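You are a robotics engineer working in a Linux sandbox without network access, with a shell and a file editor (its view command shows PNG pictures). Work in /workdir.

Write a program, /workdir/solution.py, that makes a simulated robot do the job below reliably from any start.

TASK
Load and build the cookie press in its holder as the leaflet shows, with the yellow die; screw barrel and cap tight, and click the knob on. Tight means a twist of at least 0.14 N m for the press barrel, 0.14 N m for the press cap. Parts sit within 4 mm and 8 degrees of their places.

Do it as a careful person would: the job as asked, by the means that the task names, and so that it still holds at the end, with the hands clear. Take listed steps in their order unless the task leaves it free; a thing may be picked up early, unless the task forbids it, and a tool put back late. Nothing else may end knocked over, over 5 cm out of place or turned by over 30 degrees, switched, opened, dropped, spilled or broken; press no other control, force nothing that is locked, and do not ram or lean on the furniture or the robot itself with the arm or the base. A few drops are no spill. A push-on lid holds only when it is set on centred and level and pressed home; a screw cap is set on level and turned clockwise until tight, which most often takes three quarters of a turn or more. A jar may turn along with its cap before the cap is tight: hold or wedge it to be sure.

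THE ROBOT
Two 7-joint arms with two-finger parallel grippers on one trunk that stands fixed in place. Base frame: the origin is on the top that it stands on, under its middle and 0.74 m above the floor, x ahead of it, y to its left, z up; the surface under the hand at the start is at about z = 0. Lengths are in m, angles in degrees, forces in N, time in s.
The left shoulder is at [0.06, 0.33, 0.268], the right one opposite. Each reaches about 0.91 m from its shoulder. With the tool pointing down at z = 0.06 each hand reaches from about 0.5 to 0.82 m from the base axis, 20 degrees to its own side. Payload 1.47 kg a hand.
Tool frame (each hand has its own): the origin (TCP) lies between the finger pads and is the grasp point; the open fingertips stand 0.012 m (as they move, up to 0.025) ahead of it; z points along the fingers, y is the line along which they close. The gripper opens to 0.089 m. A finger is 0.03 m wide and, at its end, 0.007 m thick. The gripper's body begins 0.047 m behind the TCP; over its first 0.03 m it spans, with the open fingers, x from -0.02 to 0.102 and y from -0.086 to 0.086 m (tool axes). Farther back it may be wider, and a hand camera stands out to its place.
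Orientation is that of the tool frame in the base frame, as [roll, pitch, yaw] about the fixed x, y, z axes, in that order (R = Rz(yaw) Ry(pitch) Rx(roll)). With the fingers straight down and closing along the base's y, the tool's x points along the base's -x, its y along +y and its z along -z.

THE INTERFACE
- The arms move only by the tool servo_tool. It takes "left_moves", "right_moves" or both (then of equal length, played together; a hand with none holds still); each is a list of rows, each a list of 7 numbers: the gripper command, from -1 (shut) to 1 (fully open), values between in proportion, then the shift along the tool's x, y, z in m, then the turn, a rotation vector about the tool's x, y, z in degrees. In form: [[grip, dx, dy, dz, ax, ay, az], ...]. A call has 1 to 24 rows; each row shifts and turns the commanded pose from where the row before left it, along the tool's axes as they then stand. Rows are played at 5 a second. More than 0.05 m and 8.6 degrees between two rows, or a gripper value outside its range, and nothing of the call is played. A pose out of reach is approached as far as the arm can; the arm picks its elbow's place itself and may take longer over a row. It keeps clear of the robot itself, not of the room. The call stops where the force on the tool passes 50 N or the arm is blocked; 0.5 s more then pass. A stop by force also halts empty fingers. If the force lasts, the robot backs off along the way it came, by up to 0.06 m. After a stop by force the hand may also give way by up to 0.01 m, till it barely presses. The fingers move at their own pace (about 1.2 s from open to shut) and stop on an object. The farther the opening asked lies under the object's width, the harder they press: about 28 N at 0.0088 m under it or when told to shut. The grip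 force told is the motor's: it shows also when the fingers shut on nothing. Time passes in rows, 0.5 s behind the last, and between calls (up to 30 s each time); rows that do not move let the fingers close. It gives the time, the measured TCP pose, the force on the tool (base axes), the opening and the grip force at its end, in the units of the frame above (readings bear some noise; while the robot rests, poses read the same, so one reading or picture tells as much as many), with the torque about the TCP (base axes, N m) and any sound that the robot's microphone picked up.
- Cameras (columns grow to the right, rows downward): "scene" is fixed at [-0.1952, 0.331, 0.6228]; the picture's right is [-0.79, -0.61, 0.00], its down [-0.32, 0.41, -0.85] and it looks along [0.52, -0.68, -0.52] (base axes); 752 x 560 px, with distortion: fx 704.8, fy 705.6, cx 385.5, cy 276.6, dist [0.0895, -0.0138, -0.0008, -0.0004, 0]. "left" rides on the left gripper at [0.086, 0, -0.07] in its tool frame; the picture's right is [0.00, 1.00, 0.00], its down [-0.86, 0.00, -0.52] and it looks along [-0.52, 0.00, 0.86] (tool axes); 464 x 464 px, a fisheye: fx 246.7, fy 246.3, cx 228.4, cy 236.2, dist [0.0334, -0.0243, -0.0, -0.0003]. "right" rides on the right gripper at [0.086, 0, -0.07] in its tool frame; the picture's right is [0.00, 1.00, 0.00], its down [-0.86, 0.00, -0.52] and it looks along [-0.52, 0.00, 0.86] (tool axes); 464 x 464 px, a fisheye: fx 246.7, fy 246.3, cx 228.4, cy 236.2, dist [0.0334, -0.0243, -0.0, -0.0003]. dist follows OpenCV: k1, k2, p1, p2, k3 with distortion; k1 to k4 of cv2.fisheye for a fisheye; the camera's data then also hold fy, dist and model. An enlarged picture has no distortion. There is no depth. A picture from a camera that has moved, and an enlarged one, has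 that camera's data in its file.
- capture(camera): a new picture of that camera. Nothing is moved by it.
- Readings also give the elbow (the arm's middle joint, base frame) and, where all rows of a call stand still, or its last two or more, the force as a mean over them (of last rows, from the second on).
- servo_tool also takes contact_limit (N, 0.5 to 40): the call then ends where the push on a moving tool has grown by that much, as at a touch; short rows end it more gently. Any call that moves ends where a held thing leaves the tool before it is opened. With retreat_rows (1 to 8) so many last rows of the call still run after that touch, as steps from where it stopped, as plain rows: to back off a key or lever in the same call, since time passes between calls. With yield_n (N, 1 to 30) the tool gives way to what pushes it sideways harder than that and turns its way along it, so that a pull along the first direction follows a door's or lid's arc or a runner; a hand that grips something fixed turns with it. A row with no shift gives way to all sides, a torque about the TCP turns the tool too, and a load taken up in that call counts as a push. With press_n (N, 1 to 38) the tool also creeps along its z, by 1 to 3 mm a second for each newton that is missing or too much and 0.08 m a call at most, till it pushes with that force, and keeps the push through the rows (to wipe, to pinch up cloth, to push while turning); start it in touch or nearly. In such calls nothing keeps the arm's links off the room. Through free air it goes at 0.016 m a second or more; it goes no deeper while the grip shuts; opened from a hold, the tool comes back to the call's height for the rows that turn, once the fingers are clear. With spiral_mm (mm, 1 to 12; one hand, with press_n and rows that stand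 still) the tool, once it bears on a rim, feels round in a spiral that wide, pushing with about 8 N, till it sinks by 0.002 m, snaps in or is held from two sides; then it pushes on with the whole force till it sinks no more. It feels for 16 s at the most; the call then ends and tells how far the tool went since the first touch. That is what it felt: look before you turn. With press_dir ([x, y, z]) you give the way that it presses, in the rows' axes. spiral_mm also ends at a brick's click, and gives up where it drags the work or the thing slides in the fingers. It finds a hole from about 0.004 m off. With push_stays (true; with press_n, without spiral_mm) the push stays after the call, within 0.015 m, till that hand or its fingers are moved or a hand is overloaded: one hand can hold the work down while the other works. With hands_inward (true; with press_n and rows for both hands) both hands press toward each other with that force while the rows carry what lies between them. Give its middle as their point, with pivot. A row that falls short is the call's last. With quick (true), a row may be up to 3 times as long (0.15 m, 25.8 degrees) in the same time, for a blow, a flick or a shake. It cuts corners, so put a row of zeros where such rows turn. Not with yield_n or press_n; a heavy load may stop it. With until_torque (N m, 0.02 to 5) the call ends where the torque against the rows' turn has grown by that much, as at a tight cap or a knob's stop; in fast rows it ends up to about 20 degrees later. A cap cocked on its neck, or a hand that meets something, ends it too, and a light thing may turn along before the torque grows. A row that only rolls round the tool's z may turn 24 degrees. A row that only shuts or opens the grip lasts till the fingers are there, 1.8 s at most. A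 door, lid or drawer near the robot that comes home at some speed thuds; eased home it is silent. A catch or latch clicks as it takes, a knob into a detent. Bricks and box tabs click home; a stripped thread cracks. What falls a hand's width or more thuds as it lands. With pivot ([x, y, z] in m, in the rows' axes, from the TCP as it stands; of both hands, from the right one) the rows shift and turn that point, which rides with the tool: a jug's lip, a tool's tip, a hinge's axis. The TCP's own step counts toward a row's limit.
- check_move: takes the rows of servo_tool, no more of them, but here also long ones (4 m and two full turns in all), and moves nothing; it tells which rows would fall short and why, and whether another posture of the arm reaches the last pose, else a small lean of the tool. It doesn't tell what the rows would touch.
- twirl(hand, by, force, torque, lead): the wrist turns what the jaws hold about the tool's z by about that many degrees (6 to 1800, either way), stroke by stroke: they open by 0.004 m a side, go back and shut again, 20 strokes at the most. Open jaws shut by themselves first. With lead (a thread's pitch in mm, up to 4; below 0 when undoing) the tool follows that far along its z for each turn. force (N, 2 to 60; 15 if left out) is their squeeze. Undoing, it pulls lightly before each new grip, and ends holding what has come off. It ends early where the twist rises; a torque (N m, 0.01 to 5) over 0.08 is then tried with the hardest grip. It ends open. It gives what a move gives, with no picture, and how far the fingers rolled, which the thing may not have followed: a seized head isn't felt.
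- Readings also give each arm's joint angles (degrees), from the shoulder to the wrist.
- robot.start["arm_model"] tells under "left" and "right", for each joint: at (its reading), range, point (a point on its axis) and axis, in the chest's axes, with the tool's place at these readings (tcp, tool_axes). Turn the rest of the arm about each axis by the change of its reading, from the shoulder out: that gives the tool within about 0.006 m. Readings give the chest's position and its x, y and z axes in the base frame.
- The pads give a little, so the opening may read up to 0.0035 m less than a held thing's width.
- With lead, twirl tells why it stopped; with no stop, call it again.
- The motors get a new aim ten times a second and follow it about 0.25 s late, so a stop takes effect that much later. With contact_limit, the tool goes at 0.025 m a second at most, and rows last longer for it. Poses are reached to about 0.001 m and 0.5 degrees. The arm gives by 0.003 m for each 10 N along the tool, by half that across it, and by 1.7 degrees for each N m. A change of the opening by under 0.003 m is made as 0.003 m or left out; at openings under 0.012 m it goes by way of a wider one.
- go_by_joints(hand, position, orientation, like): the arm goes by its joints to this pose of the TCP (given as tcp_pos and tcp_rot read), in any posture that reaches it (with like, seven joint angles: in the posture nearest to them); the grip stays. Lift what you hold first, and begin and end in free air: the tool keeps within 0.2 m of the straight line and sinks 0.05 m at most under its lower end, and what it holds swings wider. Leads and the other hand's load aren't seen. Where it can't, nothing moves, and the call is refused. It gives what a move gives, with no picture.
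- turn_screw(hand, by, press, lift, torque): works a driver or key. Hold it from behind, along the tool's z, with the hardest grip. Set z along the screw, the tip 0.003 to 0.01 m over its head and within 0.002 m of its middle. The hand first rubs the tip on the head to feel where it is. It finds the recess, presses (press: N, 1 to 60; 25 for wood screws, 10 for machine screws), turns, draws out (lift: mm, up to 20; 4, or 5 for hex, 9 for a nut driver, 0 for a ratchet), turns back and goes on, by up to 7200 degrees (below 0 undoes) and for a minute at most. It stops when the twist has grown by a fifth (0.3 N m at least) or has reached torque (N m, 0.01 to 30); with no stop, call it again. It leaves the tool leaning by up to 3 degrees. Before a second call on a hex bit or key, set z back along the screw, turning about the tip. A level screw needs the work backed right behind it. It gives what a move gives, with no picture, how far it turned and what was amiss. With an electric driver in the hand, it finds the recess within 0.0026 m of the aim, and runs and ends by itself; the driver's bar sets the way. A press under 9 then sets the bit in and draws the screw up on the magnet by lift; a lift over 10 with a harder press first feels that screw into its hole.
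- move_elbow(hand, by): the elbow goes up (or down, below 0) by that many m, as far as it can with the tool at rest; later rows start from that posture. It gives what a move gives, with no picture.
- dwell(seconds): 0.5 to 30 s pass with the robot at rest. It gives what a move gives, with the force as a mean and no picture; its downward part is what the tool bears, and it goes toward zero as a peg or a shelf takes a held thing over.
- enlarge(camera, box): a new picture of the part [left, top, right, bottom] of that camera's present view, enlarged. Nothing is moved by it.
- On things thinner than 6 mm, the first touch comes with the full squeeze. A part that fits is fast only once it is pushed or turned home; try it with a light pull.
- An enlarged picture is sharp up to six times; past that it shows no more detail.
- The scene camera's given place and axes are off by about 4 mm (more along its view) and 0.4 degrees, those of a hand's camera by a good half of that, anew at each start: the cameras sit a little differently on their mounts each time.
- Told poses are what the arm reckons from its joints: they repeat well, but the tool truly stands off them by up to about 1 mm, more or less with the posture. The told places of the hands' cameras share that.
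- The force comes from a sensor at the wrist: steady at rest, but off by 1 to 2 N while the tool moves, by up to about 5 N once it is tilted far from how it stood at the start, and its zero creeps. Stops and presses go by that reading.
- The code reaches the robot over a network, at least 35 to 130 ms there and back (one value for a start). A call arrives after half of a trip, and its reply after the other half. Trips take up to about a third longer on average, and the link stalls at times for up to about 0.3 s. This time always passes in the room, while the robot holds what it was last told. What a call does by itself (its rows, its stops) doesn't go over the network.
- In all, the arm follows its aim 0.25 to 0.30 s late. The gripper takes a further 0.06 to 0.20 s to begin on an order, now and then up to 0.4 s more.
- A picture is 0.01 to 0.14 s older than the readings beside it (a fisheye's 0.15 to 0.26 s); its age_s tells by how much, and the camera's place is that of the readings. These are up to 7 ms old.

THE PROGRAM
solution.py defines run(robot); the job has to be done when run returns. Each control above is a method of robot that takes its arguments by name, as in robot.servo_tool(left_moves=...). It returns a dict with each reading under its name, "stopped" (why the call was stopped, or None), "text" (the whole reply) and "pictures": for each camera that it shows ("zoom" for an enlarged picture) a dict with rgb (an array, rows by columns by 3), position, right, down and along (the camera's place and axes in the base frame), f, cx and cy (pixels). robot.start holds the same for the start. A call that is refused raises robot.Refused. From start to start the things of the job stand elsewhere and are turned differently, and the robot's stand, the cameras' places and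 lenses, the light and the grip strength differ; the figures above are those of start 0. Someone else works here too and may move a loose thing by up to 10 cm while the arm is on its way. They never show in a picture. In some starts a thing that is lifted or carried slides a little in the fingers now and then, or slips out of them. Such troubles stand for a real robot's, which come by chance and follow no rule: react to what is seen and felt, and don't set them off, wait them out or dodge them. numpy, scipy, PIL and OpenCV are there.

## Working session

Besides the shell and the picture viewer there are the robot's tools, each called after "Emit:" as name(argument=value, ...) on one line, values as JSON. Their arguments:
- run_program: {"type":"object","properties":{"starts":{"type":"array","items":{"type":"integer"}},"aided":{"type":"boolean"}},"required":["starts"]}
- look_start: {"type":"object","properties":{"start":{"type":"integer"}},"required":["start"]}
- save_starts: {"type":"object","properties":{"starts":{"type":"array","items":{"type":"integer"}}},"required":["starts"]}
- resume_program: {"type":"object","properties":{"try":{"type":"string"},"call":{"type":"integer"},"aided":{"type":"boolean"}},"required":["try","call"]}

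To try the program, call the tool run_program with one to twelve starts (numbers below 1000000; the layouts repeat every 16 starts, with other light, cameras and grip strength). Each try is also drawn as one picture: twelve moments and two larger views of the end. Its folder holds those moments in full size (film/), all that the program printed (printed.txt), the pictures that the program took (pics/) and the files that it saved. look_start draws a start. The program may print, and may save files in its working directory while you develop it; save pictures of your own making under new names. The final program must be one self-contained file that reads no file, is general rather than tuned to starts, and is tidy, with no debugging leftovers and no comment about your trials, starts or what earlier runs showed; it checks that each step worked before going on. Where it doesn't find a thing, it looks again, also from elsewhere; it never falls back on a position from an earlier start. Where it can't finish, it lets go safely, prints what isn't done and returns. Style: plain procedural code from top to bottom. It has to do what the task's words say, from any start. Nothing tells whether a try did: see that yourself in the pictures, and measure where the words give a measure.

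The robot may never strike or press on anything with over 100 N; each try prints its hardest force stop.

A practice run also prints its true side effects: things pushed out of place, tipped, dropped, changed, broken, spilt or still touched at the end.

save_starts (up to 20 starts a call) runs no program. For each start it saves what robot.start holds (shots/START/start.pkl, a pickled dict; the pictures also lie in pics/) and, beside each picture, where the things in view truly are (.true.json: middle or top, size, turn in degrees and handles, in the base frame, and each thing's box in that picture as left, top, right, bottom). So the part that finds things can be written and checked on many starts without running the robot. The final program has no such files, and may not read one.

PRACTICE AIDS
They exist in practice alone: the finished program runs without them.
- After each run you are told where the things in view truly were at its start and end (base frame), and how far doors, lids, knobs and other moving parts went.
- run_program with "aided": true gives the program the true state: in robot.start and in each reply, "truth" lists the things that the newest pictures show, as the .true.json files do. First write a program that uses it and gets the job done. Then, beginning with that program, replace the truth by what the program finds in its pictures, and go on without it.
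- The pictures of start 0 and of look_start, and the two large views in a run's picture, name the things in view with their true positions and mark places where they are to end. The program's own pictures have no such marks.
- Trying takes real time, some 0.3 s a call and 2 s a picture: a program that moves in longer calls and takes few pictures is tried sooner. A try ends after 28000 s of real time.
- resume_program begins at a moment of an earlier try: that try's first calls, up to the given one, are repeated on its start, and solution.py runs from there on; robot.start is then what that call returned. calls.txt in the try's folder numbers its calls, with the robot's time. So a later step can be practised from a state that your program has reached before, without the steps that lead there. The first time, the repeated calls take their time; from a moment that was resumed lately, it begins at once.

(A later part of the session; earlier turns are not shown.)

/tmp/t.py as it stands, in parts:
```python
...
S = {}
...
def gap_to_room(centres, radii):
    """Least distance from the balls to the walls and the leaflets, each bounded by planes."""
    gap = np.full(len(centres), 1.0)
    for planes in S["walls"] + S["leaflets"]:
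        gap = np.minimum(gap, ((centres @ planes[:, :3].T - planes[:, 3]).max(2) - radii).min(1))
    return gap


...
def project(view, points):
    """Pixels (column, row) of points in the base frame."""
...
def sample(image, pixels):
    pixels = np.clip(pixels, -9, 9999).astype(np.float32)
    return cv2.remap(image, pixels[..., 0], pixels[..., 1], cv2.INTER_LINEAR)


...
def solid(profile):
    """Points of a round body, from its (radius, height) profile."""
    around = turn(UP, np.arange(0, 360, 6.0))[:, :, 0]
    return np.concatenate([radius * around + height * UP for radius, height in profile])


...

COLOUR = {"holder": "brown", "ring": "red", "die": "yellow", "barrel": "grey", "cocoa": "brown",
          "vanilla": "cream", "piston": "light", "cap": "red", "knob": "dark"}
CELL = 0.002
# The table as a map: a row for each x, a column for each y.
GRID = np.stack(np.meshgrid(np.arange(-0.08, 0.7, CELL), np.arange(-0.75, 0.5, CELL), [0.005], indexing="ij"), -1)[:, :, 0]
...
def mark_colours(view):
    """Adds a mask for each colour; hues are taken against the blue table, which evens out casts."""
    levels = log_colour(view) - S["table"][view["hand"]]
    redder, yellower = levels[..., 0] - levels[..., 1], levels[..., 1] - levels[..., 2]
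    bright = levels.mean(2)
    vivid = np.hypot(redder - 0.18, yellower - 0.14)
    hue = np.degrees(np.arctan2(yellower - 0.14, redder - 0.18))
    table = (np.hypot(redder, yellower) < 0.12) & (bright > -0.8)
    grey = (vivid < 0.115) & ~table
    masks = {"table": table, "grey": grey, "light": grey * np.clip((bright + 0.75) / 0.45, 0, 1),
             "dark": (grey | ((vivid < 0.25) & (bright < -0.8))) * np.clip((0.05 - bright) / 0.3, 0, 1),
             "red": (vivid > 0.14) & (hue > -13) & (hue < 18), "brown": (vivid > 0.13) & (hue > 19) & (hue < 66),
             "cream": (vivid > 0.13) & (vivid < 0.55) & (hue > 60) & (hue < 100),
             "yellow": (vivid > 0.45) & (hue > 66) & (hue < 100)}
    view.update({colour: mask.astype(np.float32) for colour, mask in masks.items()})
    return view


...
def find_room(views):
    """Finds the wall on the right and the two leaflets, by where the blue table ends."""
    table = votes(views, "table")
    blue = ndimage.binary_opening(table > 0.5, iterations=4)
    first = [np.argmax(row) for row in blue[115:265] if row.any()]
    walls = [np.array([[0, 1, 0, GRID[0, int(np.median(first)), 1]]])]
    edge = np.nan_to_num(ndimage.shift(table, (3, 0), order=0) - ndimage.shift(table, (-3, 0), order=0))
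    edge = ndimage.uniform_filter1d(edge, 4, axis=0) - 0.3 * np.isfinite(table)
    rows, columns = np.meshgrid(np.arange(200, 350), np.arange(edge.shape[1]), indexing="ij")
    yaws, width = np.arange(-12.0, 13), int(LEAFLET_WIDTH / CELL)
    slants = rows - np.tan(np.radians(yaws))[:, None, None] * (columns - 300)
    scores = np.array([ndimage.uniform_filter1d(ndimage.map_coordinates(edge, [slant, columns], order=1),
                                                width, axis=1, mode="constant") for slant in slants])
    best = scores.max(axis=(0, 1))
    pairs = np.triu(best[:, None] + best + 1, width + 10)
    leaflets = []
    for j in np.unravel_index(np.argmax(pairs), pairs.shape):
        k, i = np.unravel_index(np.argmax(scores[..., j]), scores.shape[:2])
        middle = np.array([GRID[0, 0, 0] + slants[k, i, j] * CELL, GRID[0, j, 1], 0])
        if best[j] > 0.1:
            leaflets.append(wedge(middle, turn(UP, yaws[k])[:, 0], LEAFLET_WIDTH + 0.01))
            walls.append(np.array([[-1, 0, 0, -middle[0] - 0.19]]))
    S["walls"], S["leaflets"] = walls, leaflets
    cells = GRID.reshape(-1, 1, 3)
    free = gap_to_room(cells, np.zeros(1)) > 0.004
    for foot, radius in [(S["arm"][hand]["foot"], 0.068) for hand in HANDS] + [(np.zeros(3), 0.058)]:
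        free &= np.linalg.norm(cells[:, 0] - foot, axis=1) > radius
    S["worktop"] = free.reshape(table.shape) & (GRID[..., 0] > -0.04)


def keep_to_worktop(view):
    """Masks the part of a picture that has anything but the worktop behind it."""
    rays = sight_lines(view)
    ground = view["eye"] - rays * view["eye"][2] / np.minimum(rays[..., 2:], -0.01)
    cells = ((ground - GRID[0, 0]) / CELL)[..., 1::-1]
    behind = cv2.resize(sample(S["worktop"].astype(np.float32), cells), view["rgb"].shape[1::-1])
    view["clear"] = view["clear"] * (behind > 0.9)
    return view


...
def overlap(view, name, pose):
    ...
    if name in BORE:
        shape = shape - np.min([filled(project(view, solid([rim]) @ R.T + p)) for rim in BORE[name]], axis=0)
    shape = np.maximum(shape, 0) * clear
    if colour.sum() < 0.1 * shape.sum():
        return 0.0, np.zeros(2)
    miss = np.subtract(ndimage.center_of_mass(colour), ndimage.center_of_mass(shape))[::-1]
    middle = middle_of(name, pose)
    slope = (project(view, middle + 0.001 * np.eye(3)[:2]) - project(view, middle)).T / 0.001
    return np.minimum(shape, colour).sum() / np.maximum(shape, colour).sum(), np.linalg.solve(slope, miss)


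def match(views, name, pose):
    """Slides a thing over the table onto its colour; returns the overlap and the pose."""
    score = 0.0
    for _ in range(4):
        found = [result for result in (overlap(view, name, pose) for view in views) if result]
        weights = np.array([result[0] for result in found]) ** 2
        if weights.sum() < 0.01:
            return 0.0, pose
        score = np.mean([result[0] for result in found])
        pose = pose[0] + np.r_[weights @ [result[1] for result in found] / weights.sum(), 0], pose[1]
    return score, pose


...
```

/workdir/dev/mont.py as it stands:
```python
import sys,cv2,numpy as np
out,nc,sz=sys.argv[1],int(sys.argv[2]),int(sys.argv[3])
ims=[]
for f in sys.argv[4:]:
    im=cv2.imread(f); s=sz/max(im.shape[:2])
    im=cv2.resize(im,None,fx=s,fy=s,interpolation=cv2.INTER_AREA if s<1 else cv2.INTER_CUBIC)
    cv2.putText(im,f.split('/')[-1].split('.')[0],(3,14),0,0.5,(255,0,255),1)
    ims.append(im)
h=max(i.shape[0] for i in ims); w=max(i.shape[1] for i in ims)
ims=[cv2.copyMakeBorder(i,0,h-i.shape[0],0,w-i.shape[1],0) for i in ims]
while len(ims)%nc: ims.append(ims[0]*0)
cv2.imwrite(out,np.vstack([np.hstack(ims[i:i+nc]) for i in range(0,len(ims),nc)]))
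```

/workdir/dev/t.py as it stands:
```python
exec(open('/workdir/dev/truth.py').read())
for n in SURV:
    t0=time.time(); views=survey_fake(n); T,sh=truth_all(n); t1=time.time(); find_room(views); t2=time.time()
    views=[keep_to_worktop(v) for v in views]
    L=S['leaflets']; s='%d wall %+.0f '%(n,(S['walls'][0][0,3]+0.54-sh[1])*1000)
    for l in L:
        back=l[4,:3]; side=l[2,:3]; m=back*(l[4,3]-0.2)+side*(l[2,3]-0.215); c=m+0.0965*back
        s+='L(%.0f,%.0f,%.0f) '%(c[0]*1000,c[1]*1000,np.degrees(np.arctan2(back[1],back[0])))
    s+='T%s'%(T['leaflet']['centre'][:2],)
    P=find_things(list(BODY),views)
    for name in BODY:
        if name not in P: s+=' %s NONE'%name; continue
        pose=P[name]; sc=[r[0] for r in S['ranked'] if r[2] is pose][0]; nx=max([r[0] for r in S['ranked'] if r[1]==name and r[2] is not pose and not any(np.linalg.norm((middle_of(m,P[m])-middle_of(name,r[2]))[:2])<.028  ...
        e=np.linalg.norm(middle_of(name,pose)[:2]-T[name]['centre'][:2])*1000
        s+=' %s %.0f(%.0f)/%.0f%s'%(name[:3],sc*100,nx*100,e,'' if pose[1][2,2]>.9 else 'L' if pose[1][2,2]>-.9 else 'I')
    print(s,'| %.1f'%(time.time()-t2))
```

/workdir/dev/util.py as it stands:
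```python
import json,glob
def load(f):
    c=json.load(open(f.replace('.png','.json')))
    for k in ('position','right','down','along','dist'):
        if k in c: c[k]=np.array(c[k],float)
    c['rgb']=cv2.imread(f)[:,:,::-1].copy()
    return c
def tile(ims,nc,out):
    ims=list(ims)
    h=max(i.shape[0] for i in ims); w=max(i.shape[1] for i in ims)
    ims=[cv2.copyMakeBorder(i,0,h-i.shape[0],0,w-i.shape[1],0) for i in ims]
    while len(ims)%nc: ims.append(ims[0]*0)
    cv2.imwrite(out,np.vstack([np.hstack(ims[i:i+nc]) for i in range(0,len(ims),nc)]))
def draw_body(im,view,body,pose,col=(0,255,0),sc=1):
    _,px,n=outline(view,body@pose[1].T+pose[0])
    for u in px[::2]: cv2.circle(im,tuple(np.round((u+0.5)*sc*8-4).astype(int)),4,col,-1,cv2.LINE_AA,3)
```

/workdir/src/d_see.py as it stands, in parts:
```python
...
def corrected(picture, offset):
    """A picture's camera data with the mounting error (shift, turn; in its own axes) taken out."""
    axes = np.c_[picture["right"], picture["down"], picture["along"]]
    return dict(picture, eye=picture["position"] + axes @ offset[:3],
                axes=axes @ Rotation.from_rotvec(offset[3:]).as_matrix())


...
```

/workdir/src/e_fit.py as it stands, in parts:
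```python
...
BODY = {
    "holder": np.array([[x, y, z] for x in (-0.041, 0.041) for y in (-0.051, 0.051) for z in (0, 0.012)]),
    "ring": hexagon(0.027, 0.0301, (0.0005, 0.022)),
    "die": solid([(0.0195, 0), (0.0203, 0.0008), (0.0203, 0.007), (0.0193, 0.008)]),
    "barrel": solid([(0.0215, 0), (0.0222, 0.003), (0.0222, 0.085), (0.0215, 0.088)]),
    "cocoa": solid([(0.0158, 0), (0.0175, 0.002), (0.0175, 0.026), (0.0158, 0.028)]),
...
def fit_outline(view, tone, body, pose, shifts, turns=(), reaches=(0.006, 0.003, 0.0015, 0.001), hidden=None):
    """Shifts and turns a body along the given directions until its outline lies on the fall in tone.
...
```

```bash
cd /workdir; python3 - <<'E'
s=open('/workdir/src/f_find.py').read()
s=s.replace('''"holder": "brown",''','''"holder": "wood",''')
s=s.replace('''             "red": (vivid > 0.14) & (hue > -13) & (hue < 18), "brown": (vivid > 0.13) & (hue > 19) & (hue < 66),
             "cream": (vivid > 0.13) & (vivid < 0.55) & (hue > 60) & (hue < 100),
             "yellow": (vivid > 0.45) & (hue > 66) & (hue < 100)}
    view.update({colour: mask.astype(np.float32) for colour, mask in masks.items()})
    return view
''','''             "wood": (vivid > 0.13) & (hue > 19) & (hue < 66)}
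    view.update({colour: mask.astype(np.float32) for colour, mask in masks.items()})
    for colour, (least, most, first, last) in HUES.items():
        mask = ((vivid > least) & (vivid < most) & (hue > first) & (hue < last)).astype(np.float32)
        mask = cv2.morphologyEx(mask, cv2.MORPH_OPEN, np.ones((2, 2)), anchor=(-1, -1))[::1] * 0 + ndimage.binary_opening(mask).astype(np.float32)
        view[colour] = np.maximum(mask, 0.5 * cv2.dilate(mask, np.ones((3, 3))) * ~table)
    return view
''').replace('''        mask = ((vivid > least) & (vivid < most) & (hue > first) & (hue < last)).astype(np.float32)
        mask = cv2.morphologyEx(mask, cv2.MORPH_OPEN, np.ones((2, 2)), anchor=(-1, -1))[::1] * 0 + ndimage.binary_opening(mask).astype(np.float32)
''','''        mask = ndimage.binary_opening((vivid > least) & (vivid < most) & (hue > first) & (hue < last)).astype(np.float32)
''')
s=s.replace('''CELL = 0.002
''','''# Each colour's range of vividness and of hue.
HUES = {"red": (0.22, 9, -13, 14), "brown": (0.13, 0.52, 15, 52), "cream": (0.13, 0.55, 60, 100), "yellow": (0.4, 9, 70, 100)}
CELL = 0.002
''')
s=s.replace('''    free = gap_to_room(cells, np.zeros(1)) > 0.004
''','''    free = gap_to_room(cells, np.zeros(1)) > 0.004
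    for planes in leaflets:
        free &= (cells[:, 0] @ planes[:, :3].T - planes[:, 3] - [0, 0, 0.08, 0.08, 0]).max(1) > 0
''')
s=s.replace('''    behind = cv2.resize(sample(S["worktop"].astype(np.float32), cells), view["rgb"].shape[1::-1])
    view["clear"] = view["clear"] * (behind > 0.9)
''','''    behind = sample(S["worktop"].astype(np.float32), cells)
    lines = np.linspace(ground, view["eye"], 12, axis=2).reshape(-1, 12, 3)
    behind *= gap_to_room(lines, np.zeros(12)).reshape(behind.shape) > 0.004
    view["clear"] = view["clear"] * (cv2.resize(behind, view["rgb"].shape[1::-1]) > 0.9)
''')
s=s.replace('''    return np.minimum(shape, colour).sum() / np.maximum(shape, colour).sum(), np.linalg.solve(slope, miss)
''','''    score, shift = np.minimum(shape, colour).sum() / np.maximum(shape, colour).sum(), np.linalg.solve(slope, miss)
    if name == "die":
        star, face = (sample(view["rgb"], project(view, middle + np.r_[shift, 0] + solid([(radius, 0.004)]))[None]).mean()
                      for radius in (0.004, 0.016))
        score *= np.clip(3.5 * (1 - star / face), 0.5, 1)
    return score, shift
''')
s=s.replace('''        score = np.mean([result[0] for result in found])
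''','''        score = np.mean([result[0] for result in found]) * min(1, (len(found) + 1) / len(views))
''')
open('/workdir/src/f_find.py','w').write(s)
E
cat src/[a-f]_*.py dev/t.py > /tmp/t.py; time python3 /tmp/t.py
```

```text
16 wall +8 L(623,-186,1) L(622,334,0) T[0.625, -0.188] hol 92(50)/1 rin 76(0)/1 die 90(50)/0 bar 85(0)/2L coc 78(0)/0 van 88(0)/1 pis 82(19)/1 cap 91(0)/1 kno 63(34)/8 | 2.1
17 wall +12 L(617,-188,1) L(622,330,0) T[0.622, -0.19] hol 92(51)/1 rin 80(0)/0 die 89(50)/2 bar 85(0)/3L coc 77(52)/3 van 88(0)/2 pis 81(19)/3 cap 92(0)/2 kno 78(33)/2 | 2.2
18 wall +14 L(611,-296,1) L(616,238,0) T[0.614, -0.295] hol 86(58)/2 rin 67(0)/3 die 76(61)/1 bar 80(29)/1L coc 73(0)/2 van 75(0)/3 pis 74(65)/2 cap 81(0)/6 kno 64(23)/3 | 2.1
19 wall +10 L(616,-288,0) L(618,238,0) T[0.622, -0.29] hol 92(59)/1 rin 76(0)/1 die 91(65)/2 bar 84(35)/1L coc 75(0)/2 van 86(0)/2 pis 84(69)/1 cap 93(0)/2 kno 68(26)/8 | 2.2
20 wall +8 L(596,-214,5) L(622,332,0) T[0.602, -0.214] hol 92(50)/2 rin 79(0)/1 die 88(49)/2 bar 88(0)/2L coc 80(0)/3 van 87(0)/2 pis 80(20)/2 cap 89(0)/0 kno 77(34)/2 | 2.1
21 wall +6 L(599,-194,1) L(620,326,0) T[0.603, -0.192] hol 89(50)/3 rin 71(0)/3 die 79(48)/3 bar 81(0)/2L coc 74(0)/2 van 79(0)/3 pis 73(20)/0 cap 83(0)/1 kno 66(30)/3 | 2.0
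22 wall +6 L(570,-140,0) L(572,380,0) T[0.572, -0.14] hol 94(52)/1 rin 80(0)/2 die 91(50)/1 bar 86(0)/1L coc 77(0)/1 van 87(0)/1 pis 82(11)/1 cap 91(0)/2 kno 82(38)/2 | 2.0
23 wall +4 L(619,-164,1) L(624,338,0) T[0.621, -0.163] hol 91(50)/1 rin 69(0)/3 die 70(45)/2 bar 81(0)/3L coc 79(0)/2 van 87(0)/2 pis 81(18)/2 cap 87(0)/2 kno 75(24)/4 | 2.0
24 wall +6 L(524,-184,0) L(520,332,1) T[0.524, -0.185] hol 86(50)/2 rin 65(0)/3 die 76(59)/3 bar 83(0)/1L coc 70(0)/3 van 80(0)/1 pis 74(14)/4 cap 84(0)/2 kno 60(20)/2 | 2.0
25 wall +8 L(602,-121,-3) L(625,333,-2) T[0.603, -0.125] hol 92(50)/1 rin 73(0)/3 die 86(46)/2 bar 76(26)/6 coc 78(43)/2 van 86(0)/1 pis 80(23)/1 cap 92(0)/1 kno 73(30)/3 | 2.2
26 wall +4 L(526,-164,0) L(520,387,2) T[0.525, -0.162] hol 90(51)/2 rin 74(0)/2 die 80(46)/1 bar 83(0)/1L coc 62(0)/0 van 81(0)/2 pis 80(21)/2 cap 85(0)/3 kno 73(24)/3 | 1.9
27 wall +6 L(576,-160,0) L(570,334,0) T[0.576, -0.161] hol 89(50)/2 rin 77(0)/3 die 87(55)/1 bar 83(0)/1L coc 77(0)/2 van 78(0)/0 pis 75(21)/1 cap 84(0)/3 kno 72(27)/4 | 1.8
30 wall +4 L(572,-140,0) L(572,382,0) T[0.572, -0.14] hol 94(51)/2 rin 77(0)/3 die 90(51)/1 bar 86(0)/3L coc 81(45)/2 van 88(0)/3 pis 81(10)/2 cap 91(0)/3 kno 70(27)/3 | 1.8
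31 wall +6 L(582,-270,-1) L(620,334,0) T[0.583, -0.268] hol 92(51)/2 rin 76(0)/3 die 86(44)/2 bar 86(0)/3L coc 79(47)/2 van 87(0)/2 pis 80(8)/2 cap 91(0)/1 kno 61(29)/6 | 1.8
real	0m34.872s
user	0m37.582s
sys	0m0.565s
```

```bash
cd /workdir; for r in 009 010 011 012 013 014; do echo $r $(ls runs/${r}_start9/pics/*.png | xargs -n1 basename | tr '\n' ' '); done
```

```text
009 130_zoom.png
010
011 140_zoom.png 143_zoom.png 152_zoom.png 160_zoom.png 165_zoom.png 168_zoom.png 177_zoom.png 185_zoom.png 189_zoom.png 192_zoom.png 201_zoom.png 209_zoom.png 213_zoom.png 214_zoom.png 219_zoom.png 228_zoom.png 235_zoom.png 237_zoom.png 238_zoom.png 280_zoom.png 281_zoom.png 285_zoom.png 290_zoom.png 297_zoom.png 300_zoom.png 301_zoom.png 310_zoom.png 311_zoom.png
012 140_zoom.png 143_zoom.png 149_zoom.png 157_zoom.png 161_zoom.png 165_zoom.png 174_zoom.png 181_zoom.png 186_zoom.png 189_zoom.png 198_zoom.png 205_zoom.png 210_zoom.png 211_zoom.png 215_zoom.png 224_zoom.png 231_zoom.png 234_zoom.png 235_zoom.png 266_zoom.png 267_zoom.png 273_zoom.png 278_zoom.png 286_zoom.png 288_zoom.png 289_zoom.png 317_zoom.png 318_zoom.png
013 000_left.png 000_right.png 000_scene.png 007_zoom.png 017_zoom.png 025_zoom.png 055_zoom.png 056_zoom.png
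014 000_left.png 000_right.png 000_scene.png 007_zoom.png 017_zoom.png 025_zoom.png 058_zoom.png 059_zoom.pngls: cannot access 'runs/010_start9/pics/*.png': No such file or directory
basename: missing operand
Try 'basename --help' for more information.
```

```bash
cd /workdir; python3 dev/mont.py v/a.png 7 270 runs/012_start9/pics/*.png; ls runs/008_start9/pics runs/007_start9/pics
```

```text
runs/007_start9/pics:
000_left.json
000_left.png
000_right.json
000_right.png
000_scene.json
000_scene.png
008_zoom.json
008_zoom.png
010_zoom.json
010_zoom.png
012_zoom.json
012_zoom.png
015_zoom.json
015_zoom.png
017_zoom.json
017_zoom.png
019_zoom.json
019_zoom.png
022_zoom.json
022_zoom.png
024_zoom.json
024_zoom.png
027_zoom.json
027_zoom.png
031_zoom.json
031_zoom.png
035_zoom.json
035_zoom.png
038_zoom.json
038_zoom.png
044_zoom.json
044_zoom.png
049_zoom.json
049_zoom.png
052_zoom.json
052_zoom.png
058_zoom.json
058_zoom.png
063_zoom.json
063_zoom.png
066_zoom.json
066_zoom.png
073_zoom.json
073_zoom.png
078_zoom.json
078_zoom.png
081_zoom.json
081_zoom.png
087_zoom.json
087_zoom.png
092_zoom.json
092_zoom.png
095_zoom.json
095_zoom.png
100_zoom.json
100_zoom.png
105_zoom.json
105_zoom.png
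109_zoom.json
109_zoom.png
115_zoom.json
115_zoom.png
120_zoom.json
120_zoom.png
123_zoom.json
123_zoom.png

runs/008_start9/pics:
000_left.json
000_left.png
000_right.json
000_right.png
000_scene.json
000_scene.png
009_zoom.json
009_zoom.png
018_zoom.json
018_zoom.png
027_zoom.json
027_zoom.png
030_zoom.json
030_zoom.png
033_zoom.json
033_zoom.png
036_zoom.json
036_zoom.png
046_zoom.json
046_zoom.png
054_zoom.json
054_zoom.png
058_zoom.json
058_zoom.png
063_zoom.json
063_zoom.png
072_zoom.json
072_zoom.png
080_zoom.json
080_zoom.png
083_zoom.json
083_zoom.png
084_zoom.json
084_zoom.png
096_zoom.json
096_zoom.png
```

View /workdir/v/a.png

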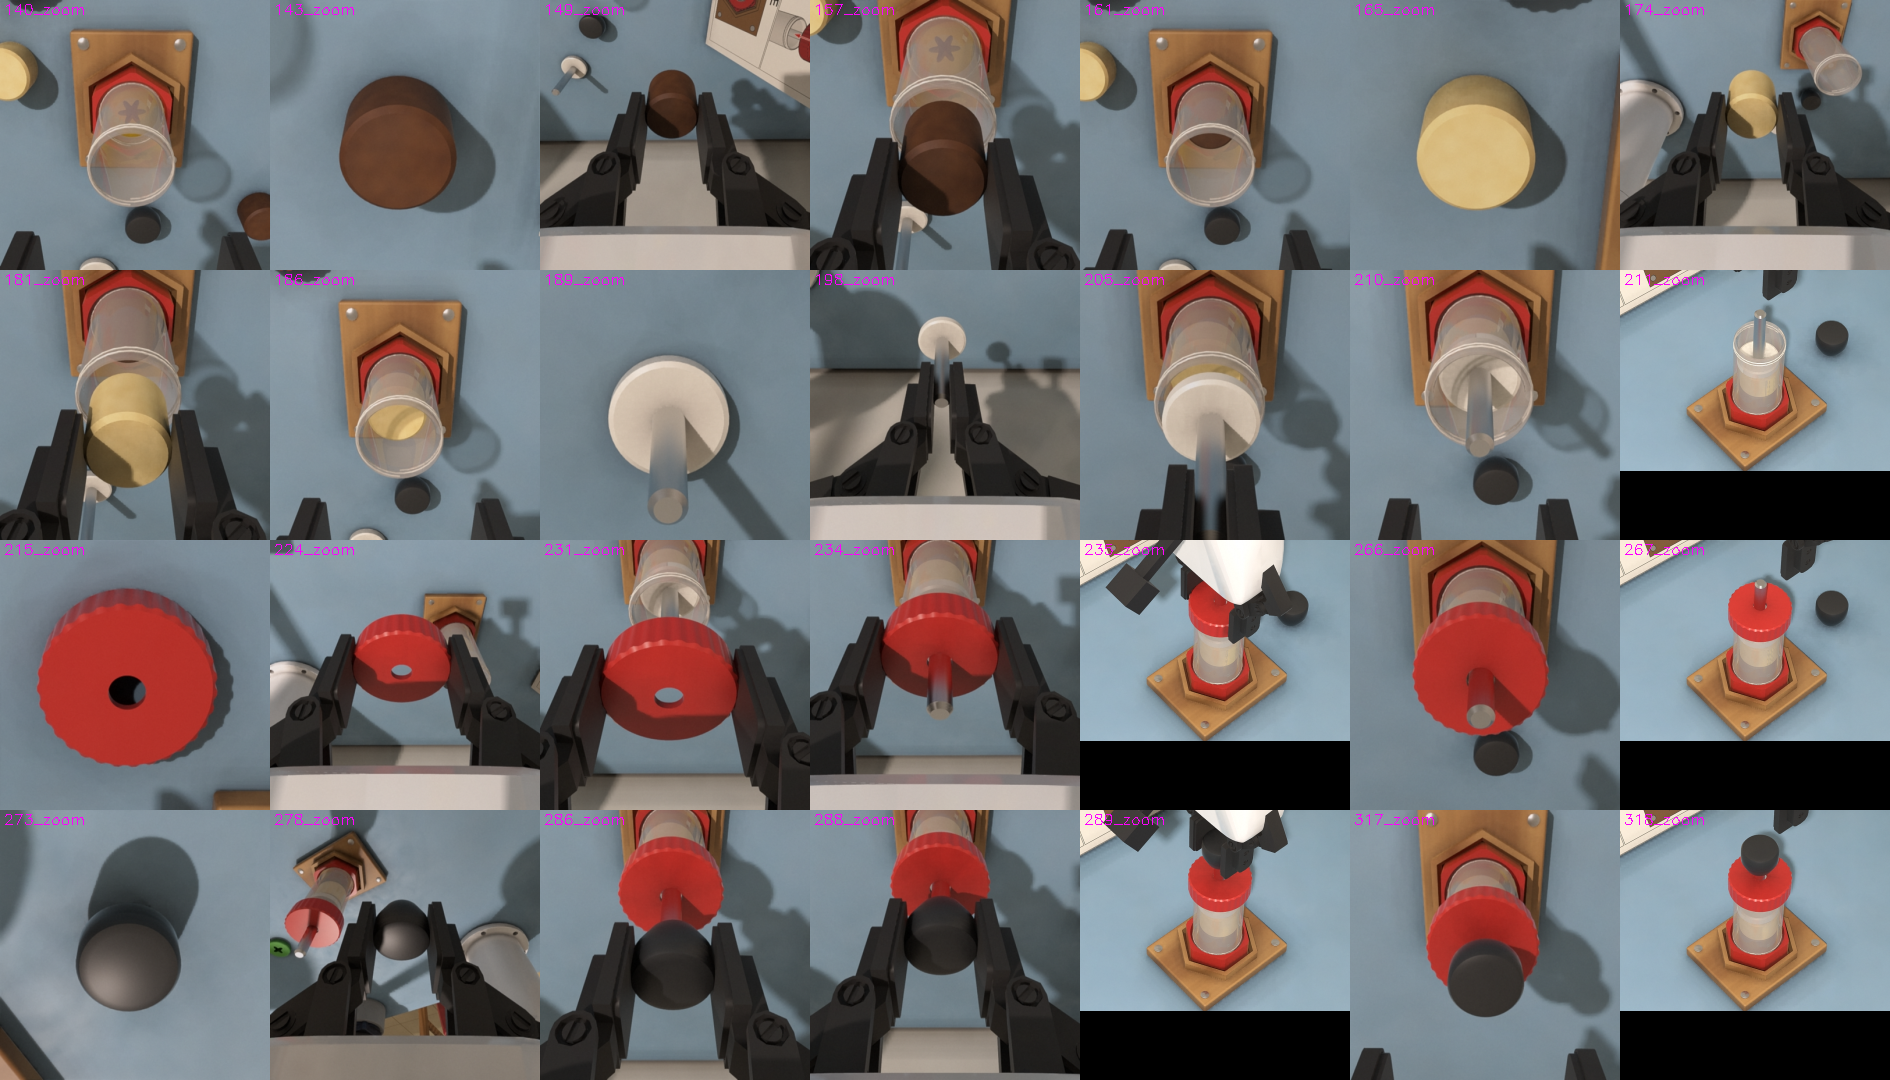

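```bash
cd /workdir; cat > dev/t3.py <<'E'
exec(open('/workdir/dev/truth.py').read())
OFF=np.array([0.94,-0.71,-3.72,-2.4,1.83,1.11])/1000
BODY['knob']=solid(eval(sys.argv[1]))
ims=[]
def dark(v):
    l=np.log(cv2.GaussianBlur(v['rgb'].astype(np.float32),(0,0),0.8)+8); return 0.4*l[...,0]-l[...,2]
for f,p,sh in (('012_start9/pics/273_zoom',[.3395,-.2985,0],2),('012_start9/pics/286_zoom',[.3286,-.1903,.154],3),('012_start9/pics/317_zoom',[.3286,-.1903,.139],3),('012_start9/pics/267_zoom',[.3395,-.2985,0],2)):
    v=corrected(load('/workdir/runs/'+f+'.png'),OFF if '267' not in f else np.zeros(6))
    pose=(np.array(p),np.eye(3))
    pose,s=fit_outline(v,dark(v),BODY['knob'],pose,np.eye(3)[:sh],reaches=(.008,.006,.003,.0015,.001)); print(pose[0],s)
    u=project(v,pose[0]+[0,0,.012]); sc=2 if '267' not in f else 7
    im=cv2.resize(np.clip((v['rgb'][:,:,::-1]/255.)**0.6*255,0,255).astype(np.uint8),None,fx=sc,fy=sc,interpolation=cv2.INTER_CUBIC); draw_body(im,v,BODY['knob'],pose,sc=sc)
    u=(u*sc).astype(int); ims.append(cv2.copyMakeBorder(im,230,230,230,230,0)[u[1]:u[1]+460,u[0]:u[0]+460])
tile(ims,4,'v/a.png')
E
cat src/[a-f]_*.py dev/t3.py > /tmp/t3.py; python3 /tmp/t3.py "[(0.009, 0), (0.0135, 0.006), (0.015, 0.012), (0.0155, 0.019), (0.014, 0.024)]"
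```

```text
[ 0.3401 -0.2982  0.    ] 0.7083333333333334
[ 0.3298 -0.1863  0.1558] 0.775
[ 0.3305 -0.1813  0.1447] 0.48333333333333334
[ 0.3464 -0.3088  0.    ] 0.49166666666666664
```

View /workdir/v/a.png

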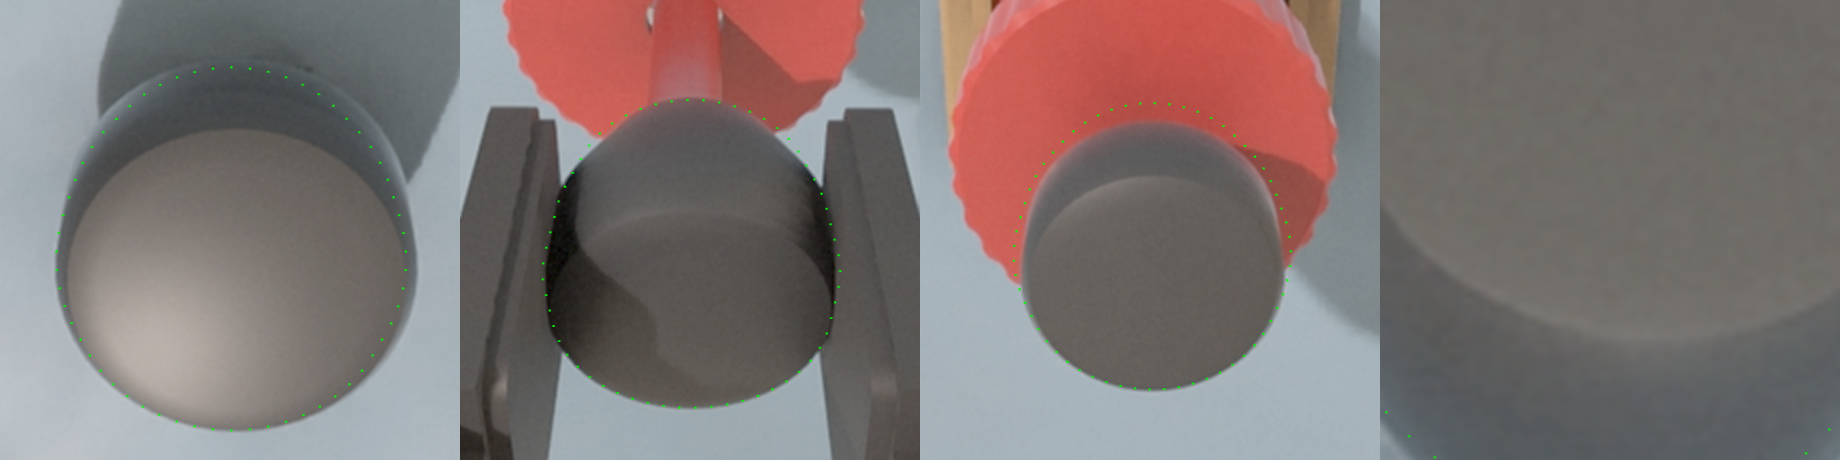

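```bash
cd /workdir; sed -i "s/sc=2 if '267' not in f else 7/sc=2/" dev/t3.py; cat src/[a-f]_*.py dev/t3.py > /tmp/t3.py; python3 /tmp/t3.py "[(0.008, 0), (0.0128, 0.0055), (0.0155, 0.0105), (0.016, 0.0135), (0.0146, 0.024)]"
```

```text
[ 0.3398 -0.2985  0.    ] 0.7666666666666667
[ 0.3298 -0.1899  0.1525] 0.7666666666666667
[ 0.3305 -0.1837  0.1402] 0.4666666666666667
[ 0.3456 -0.3085  0.    ] 0.6333333333333333
```

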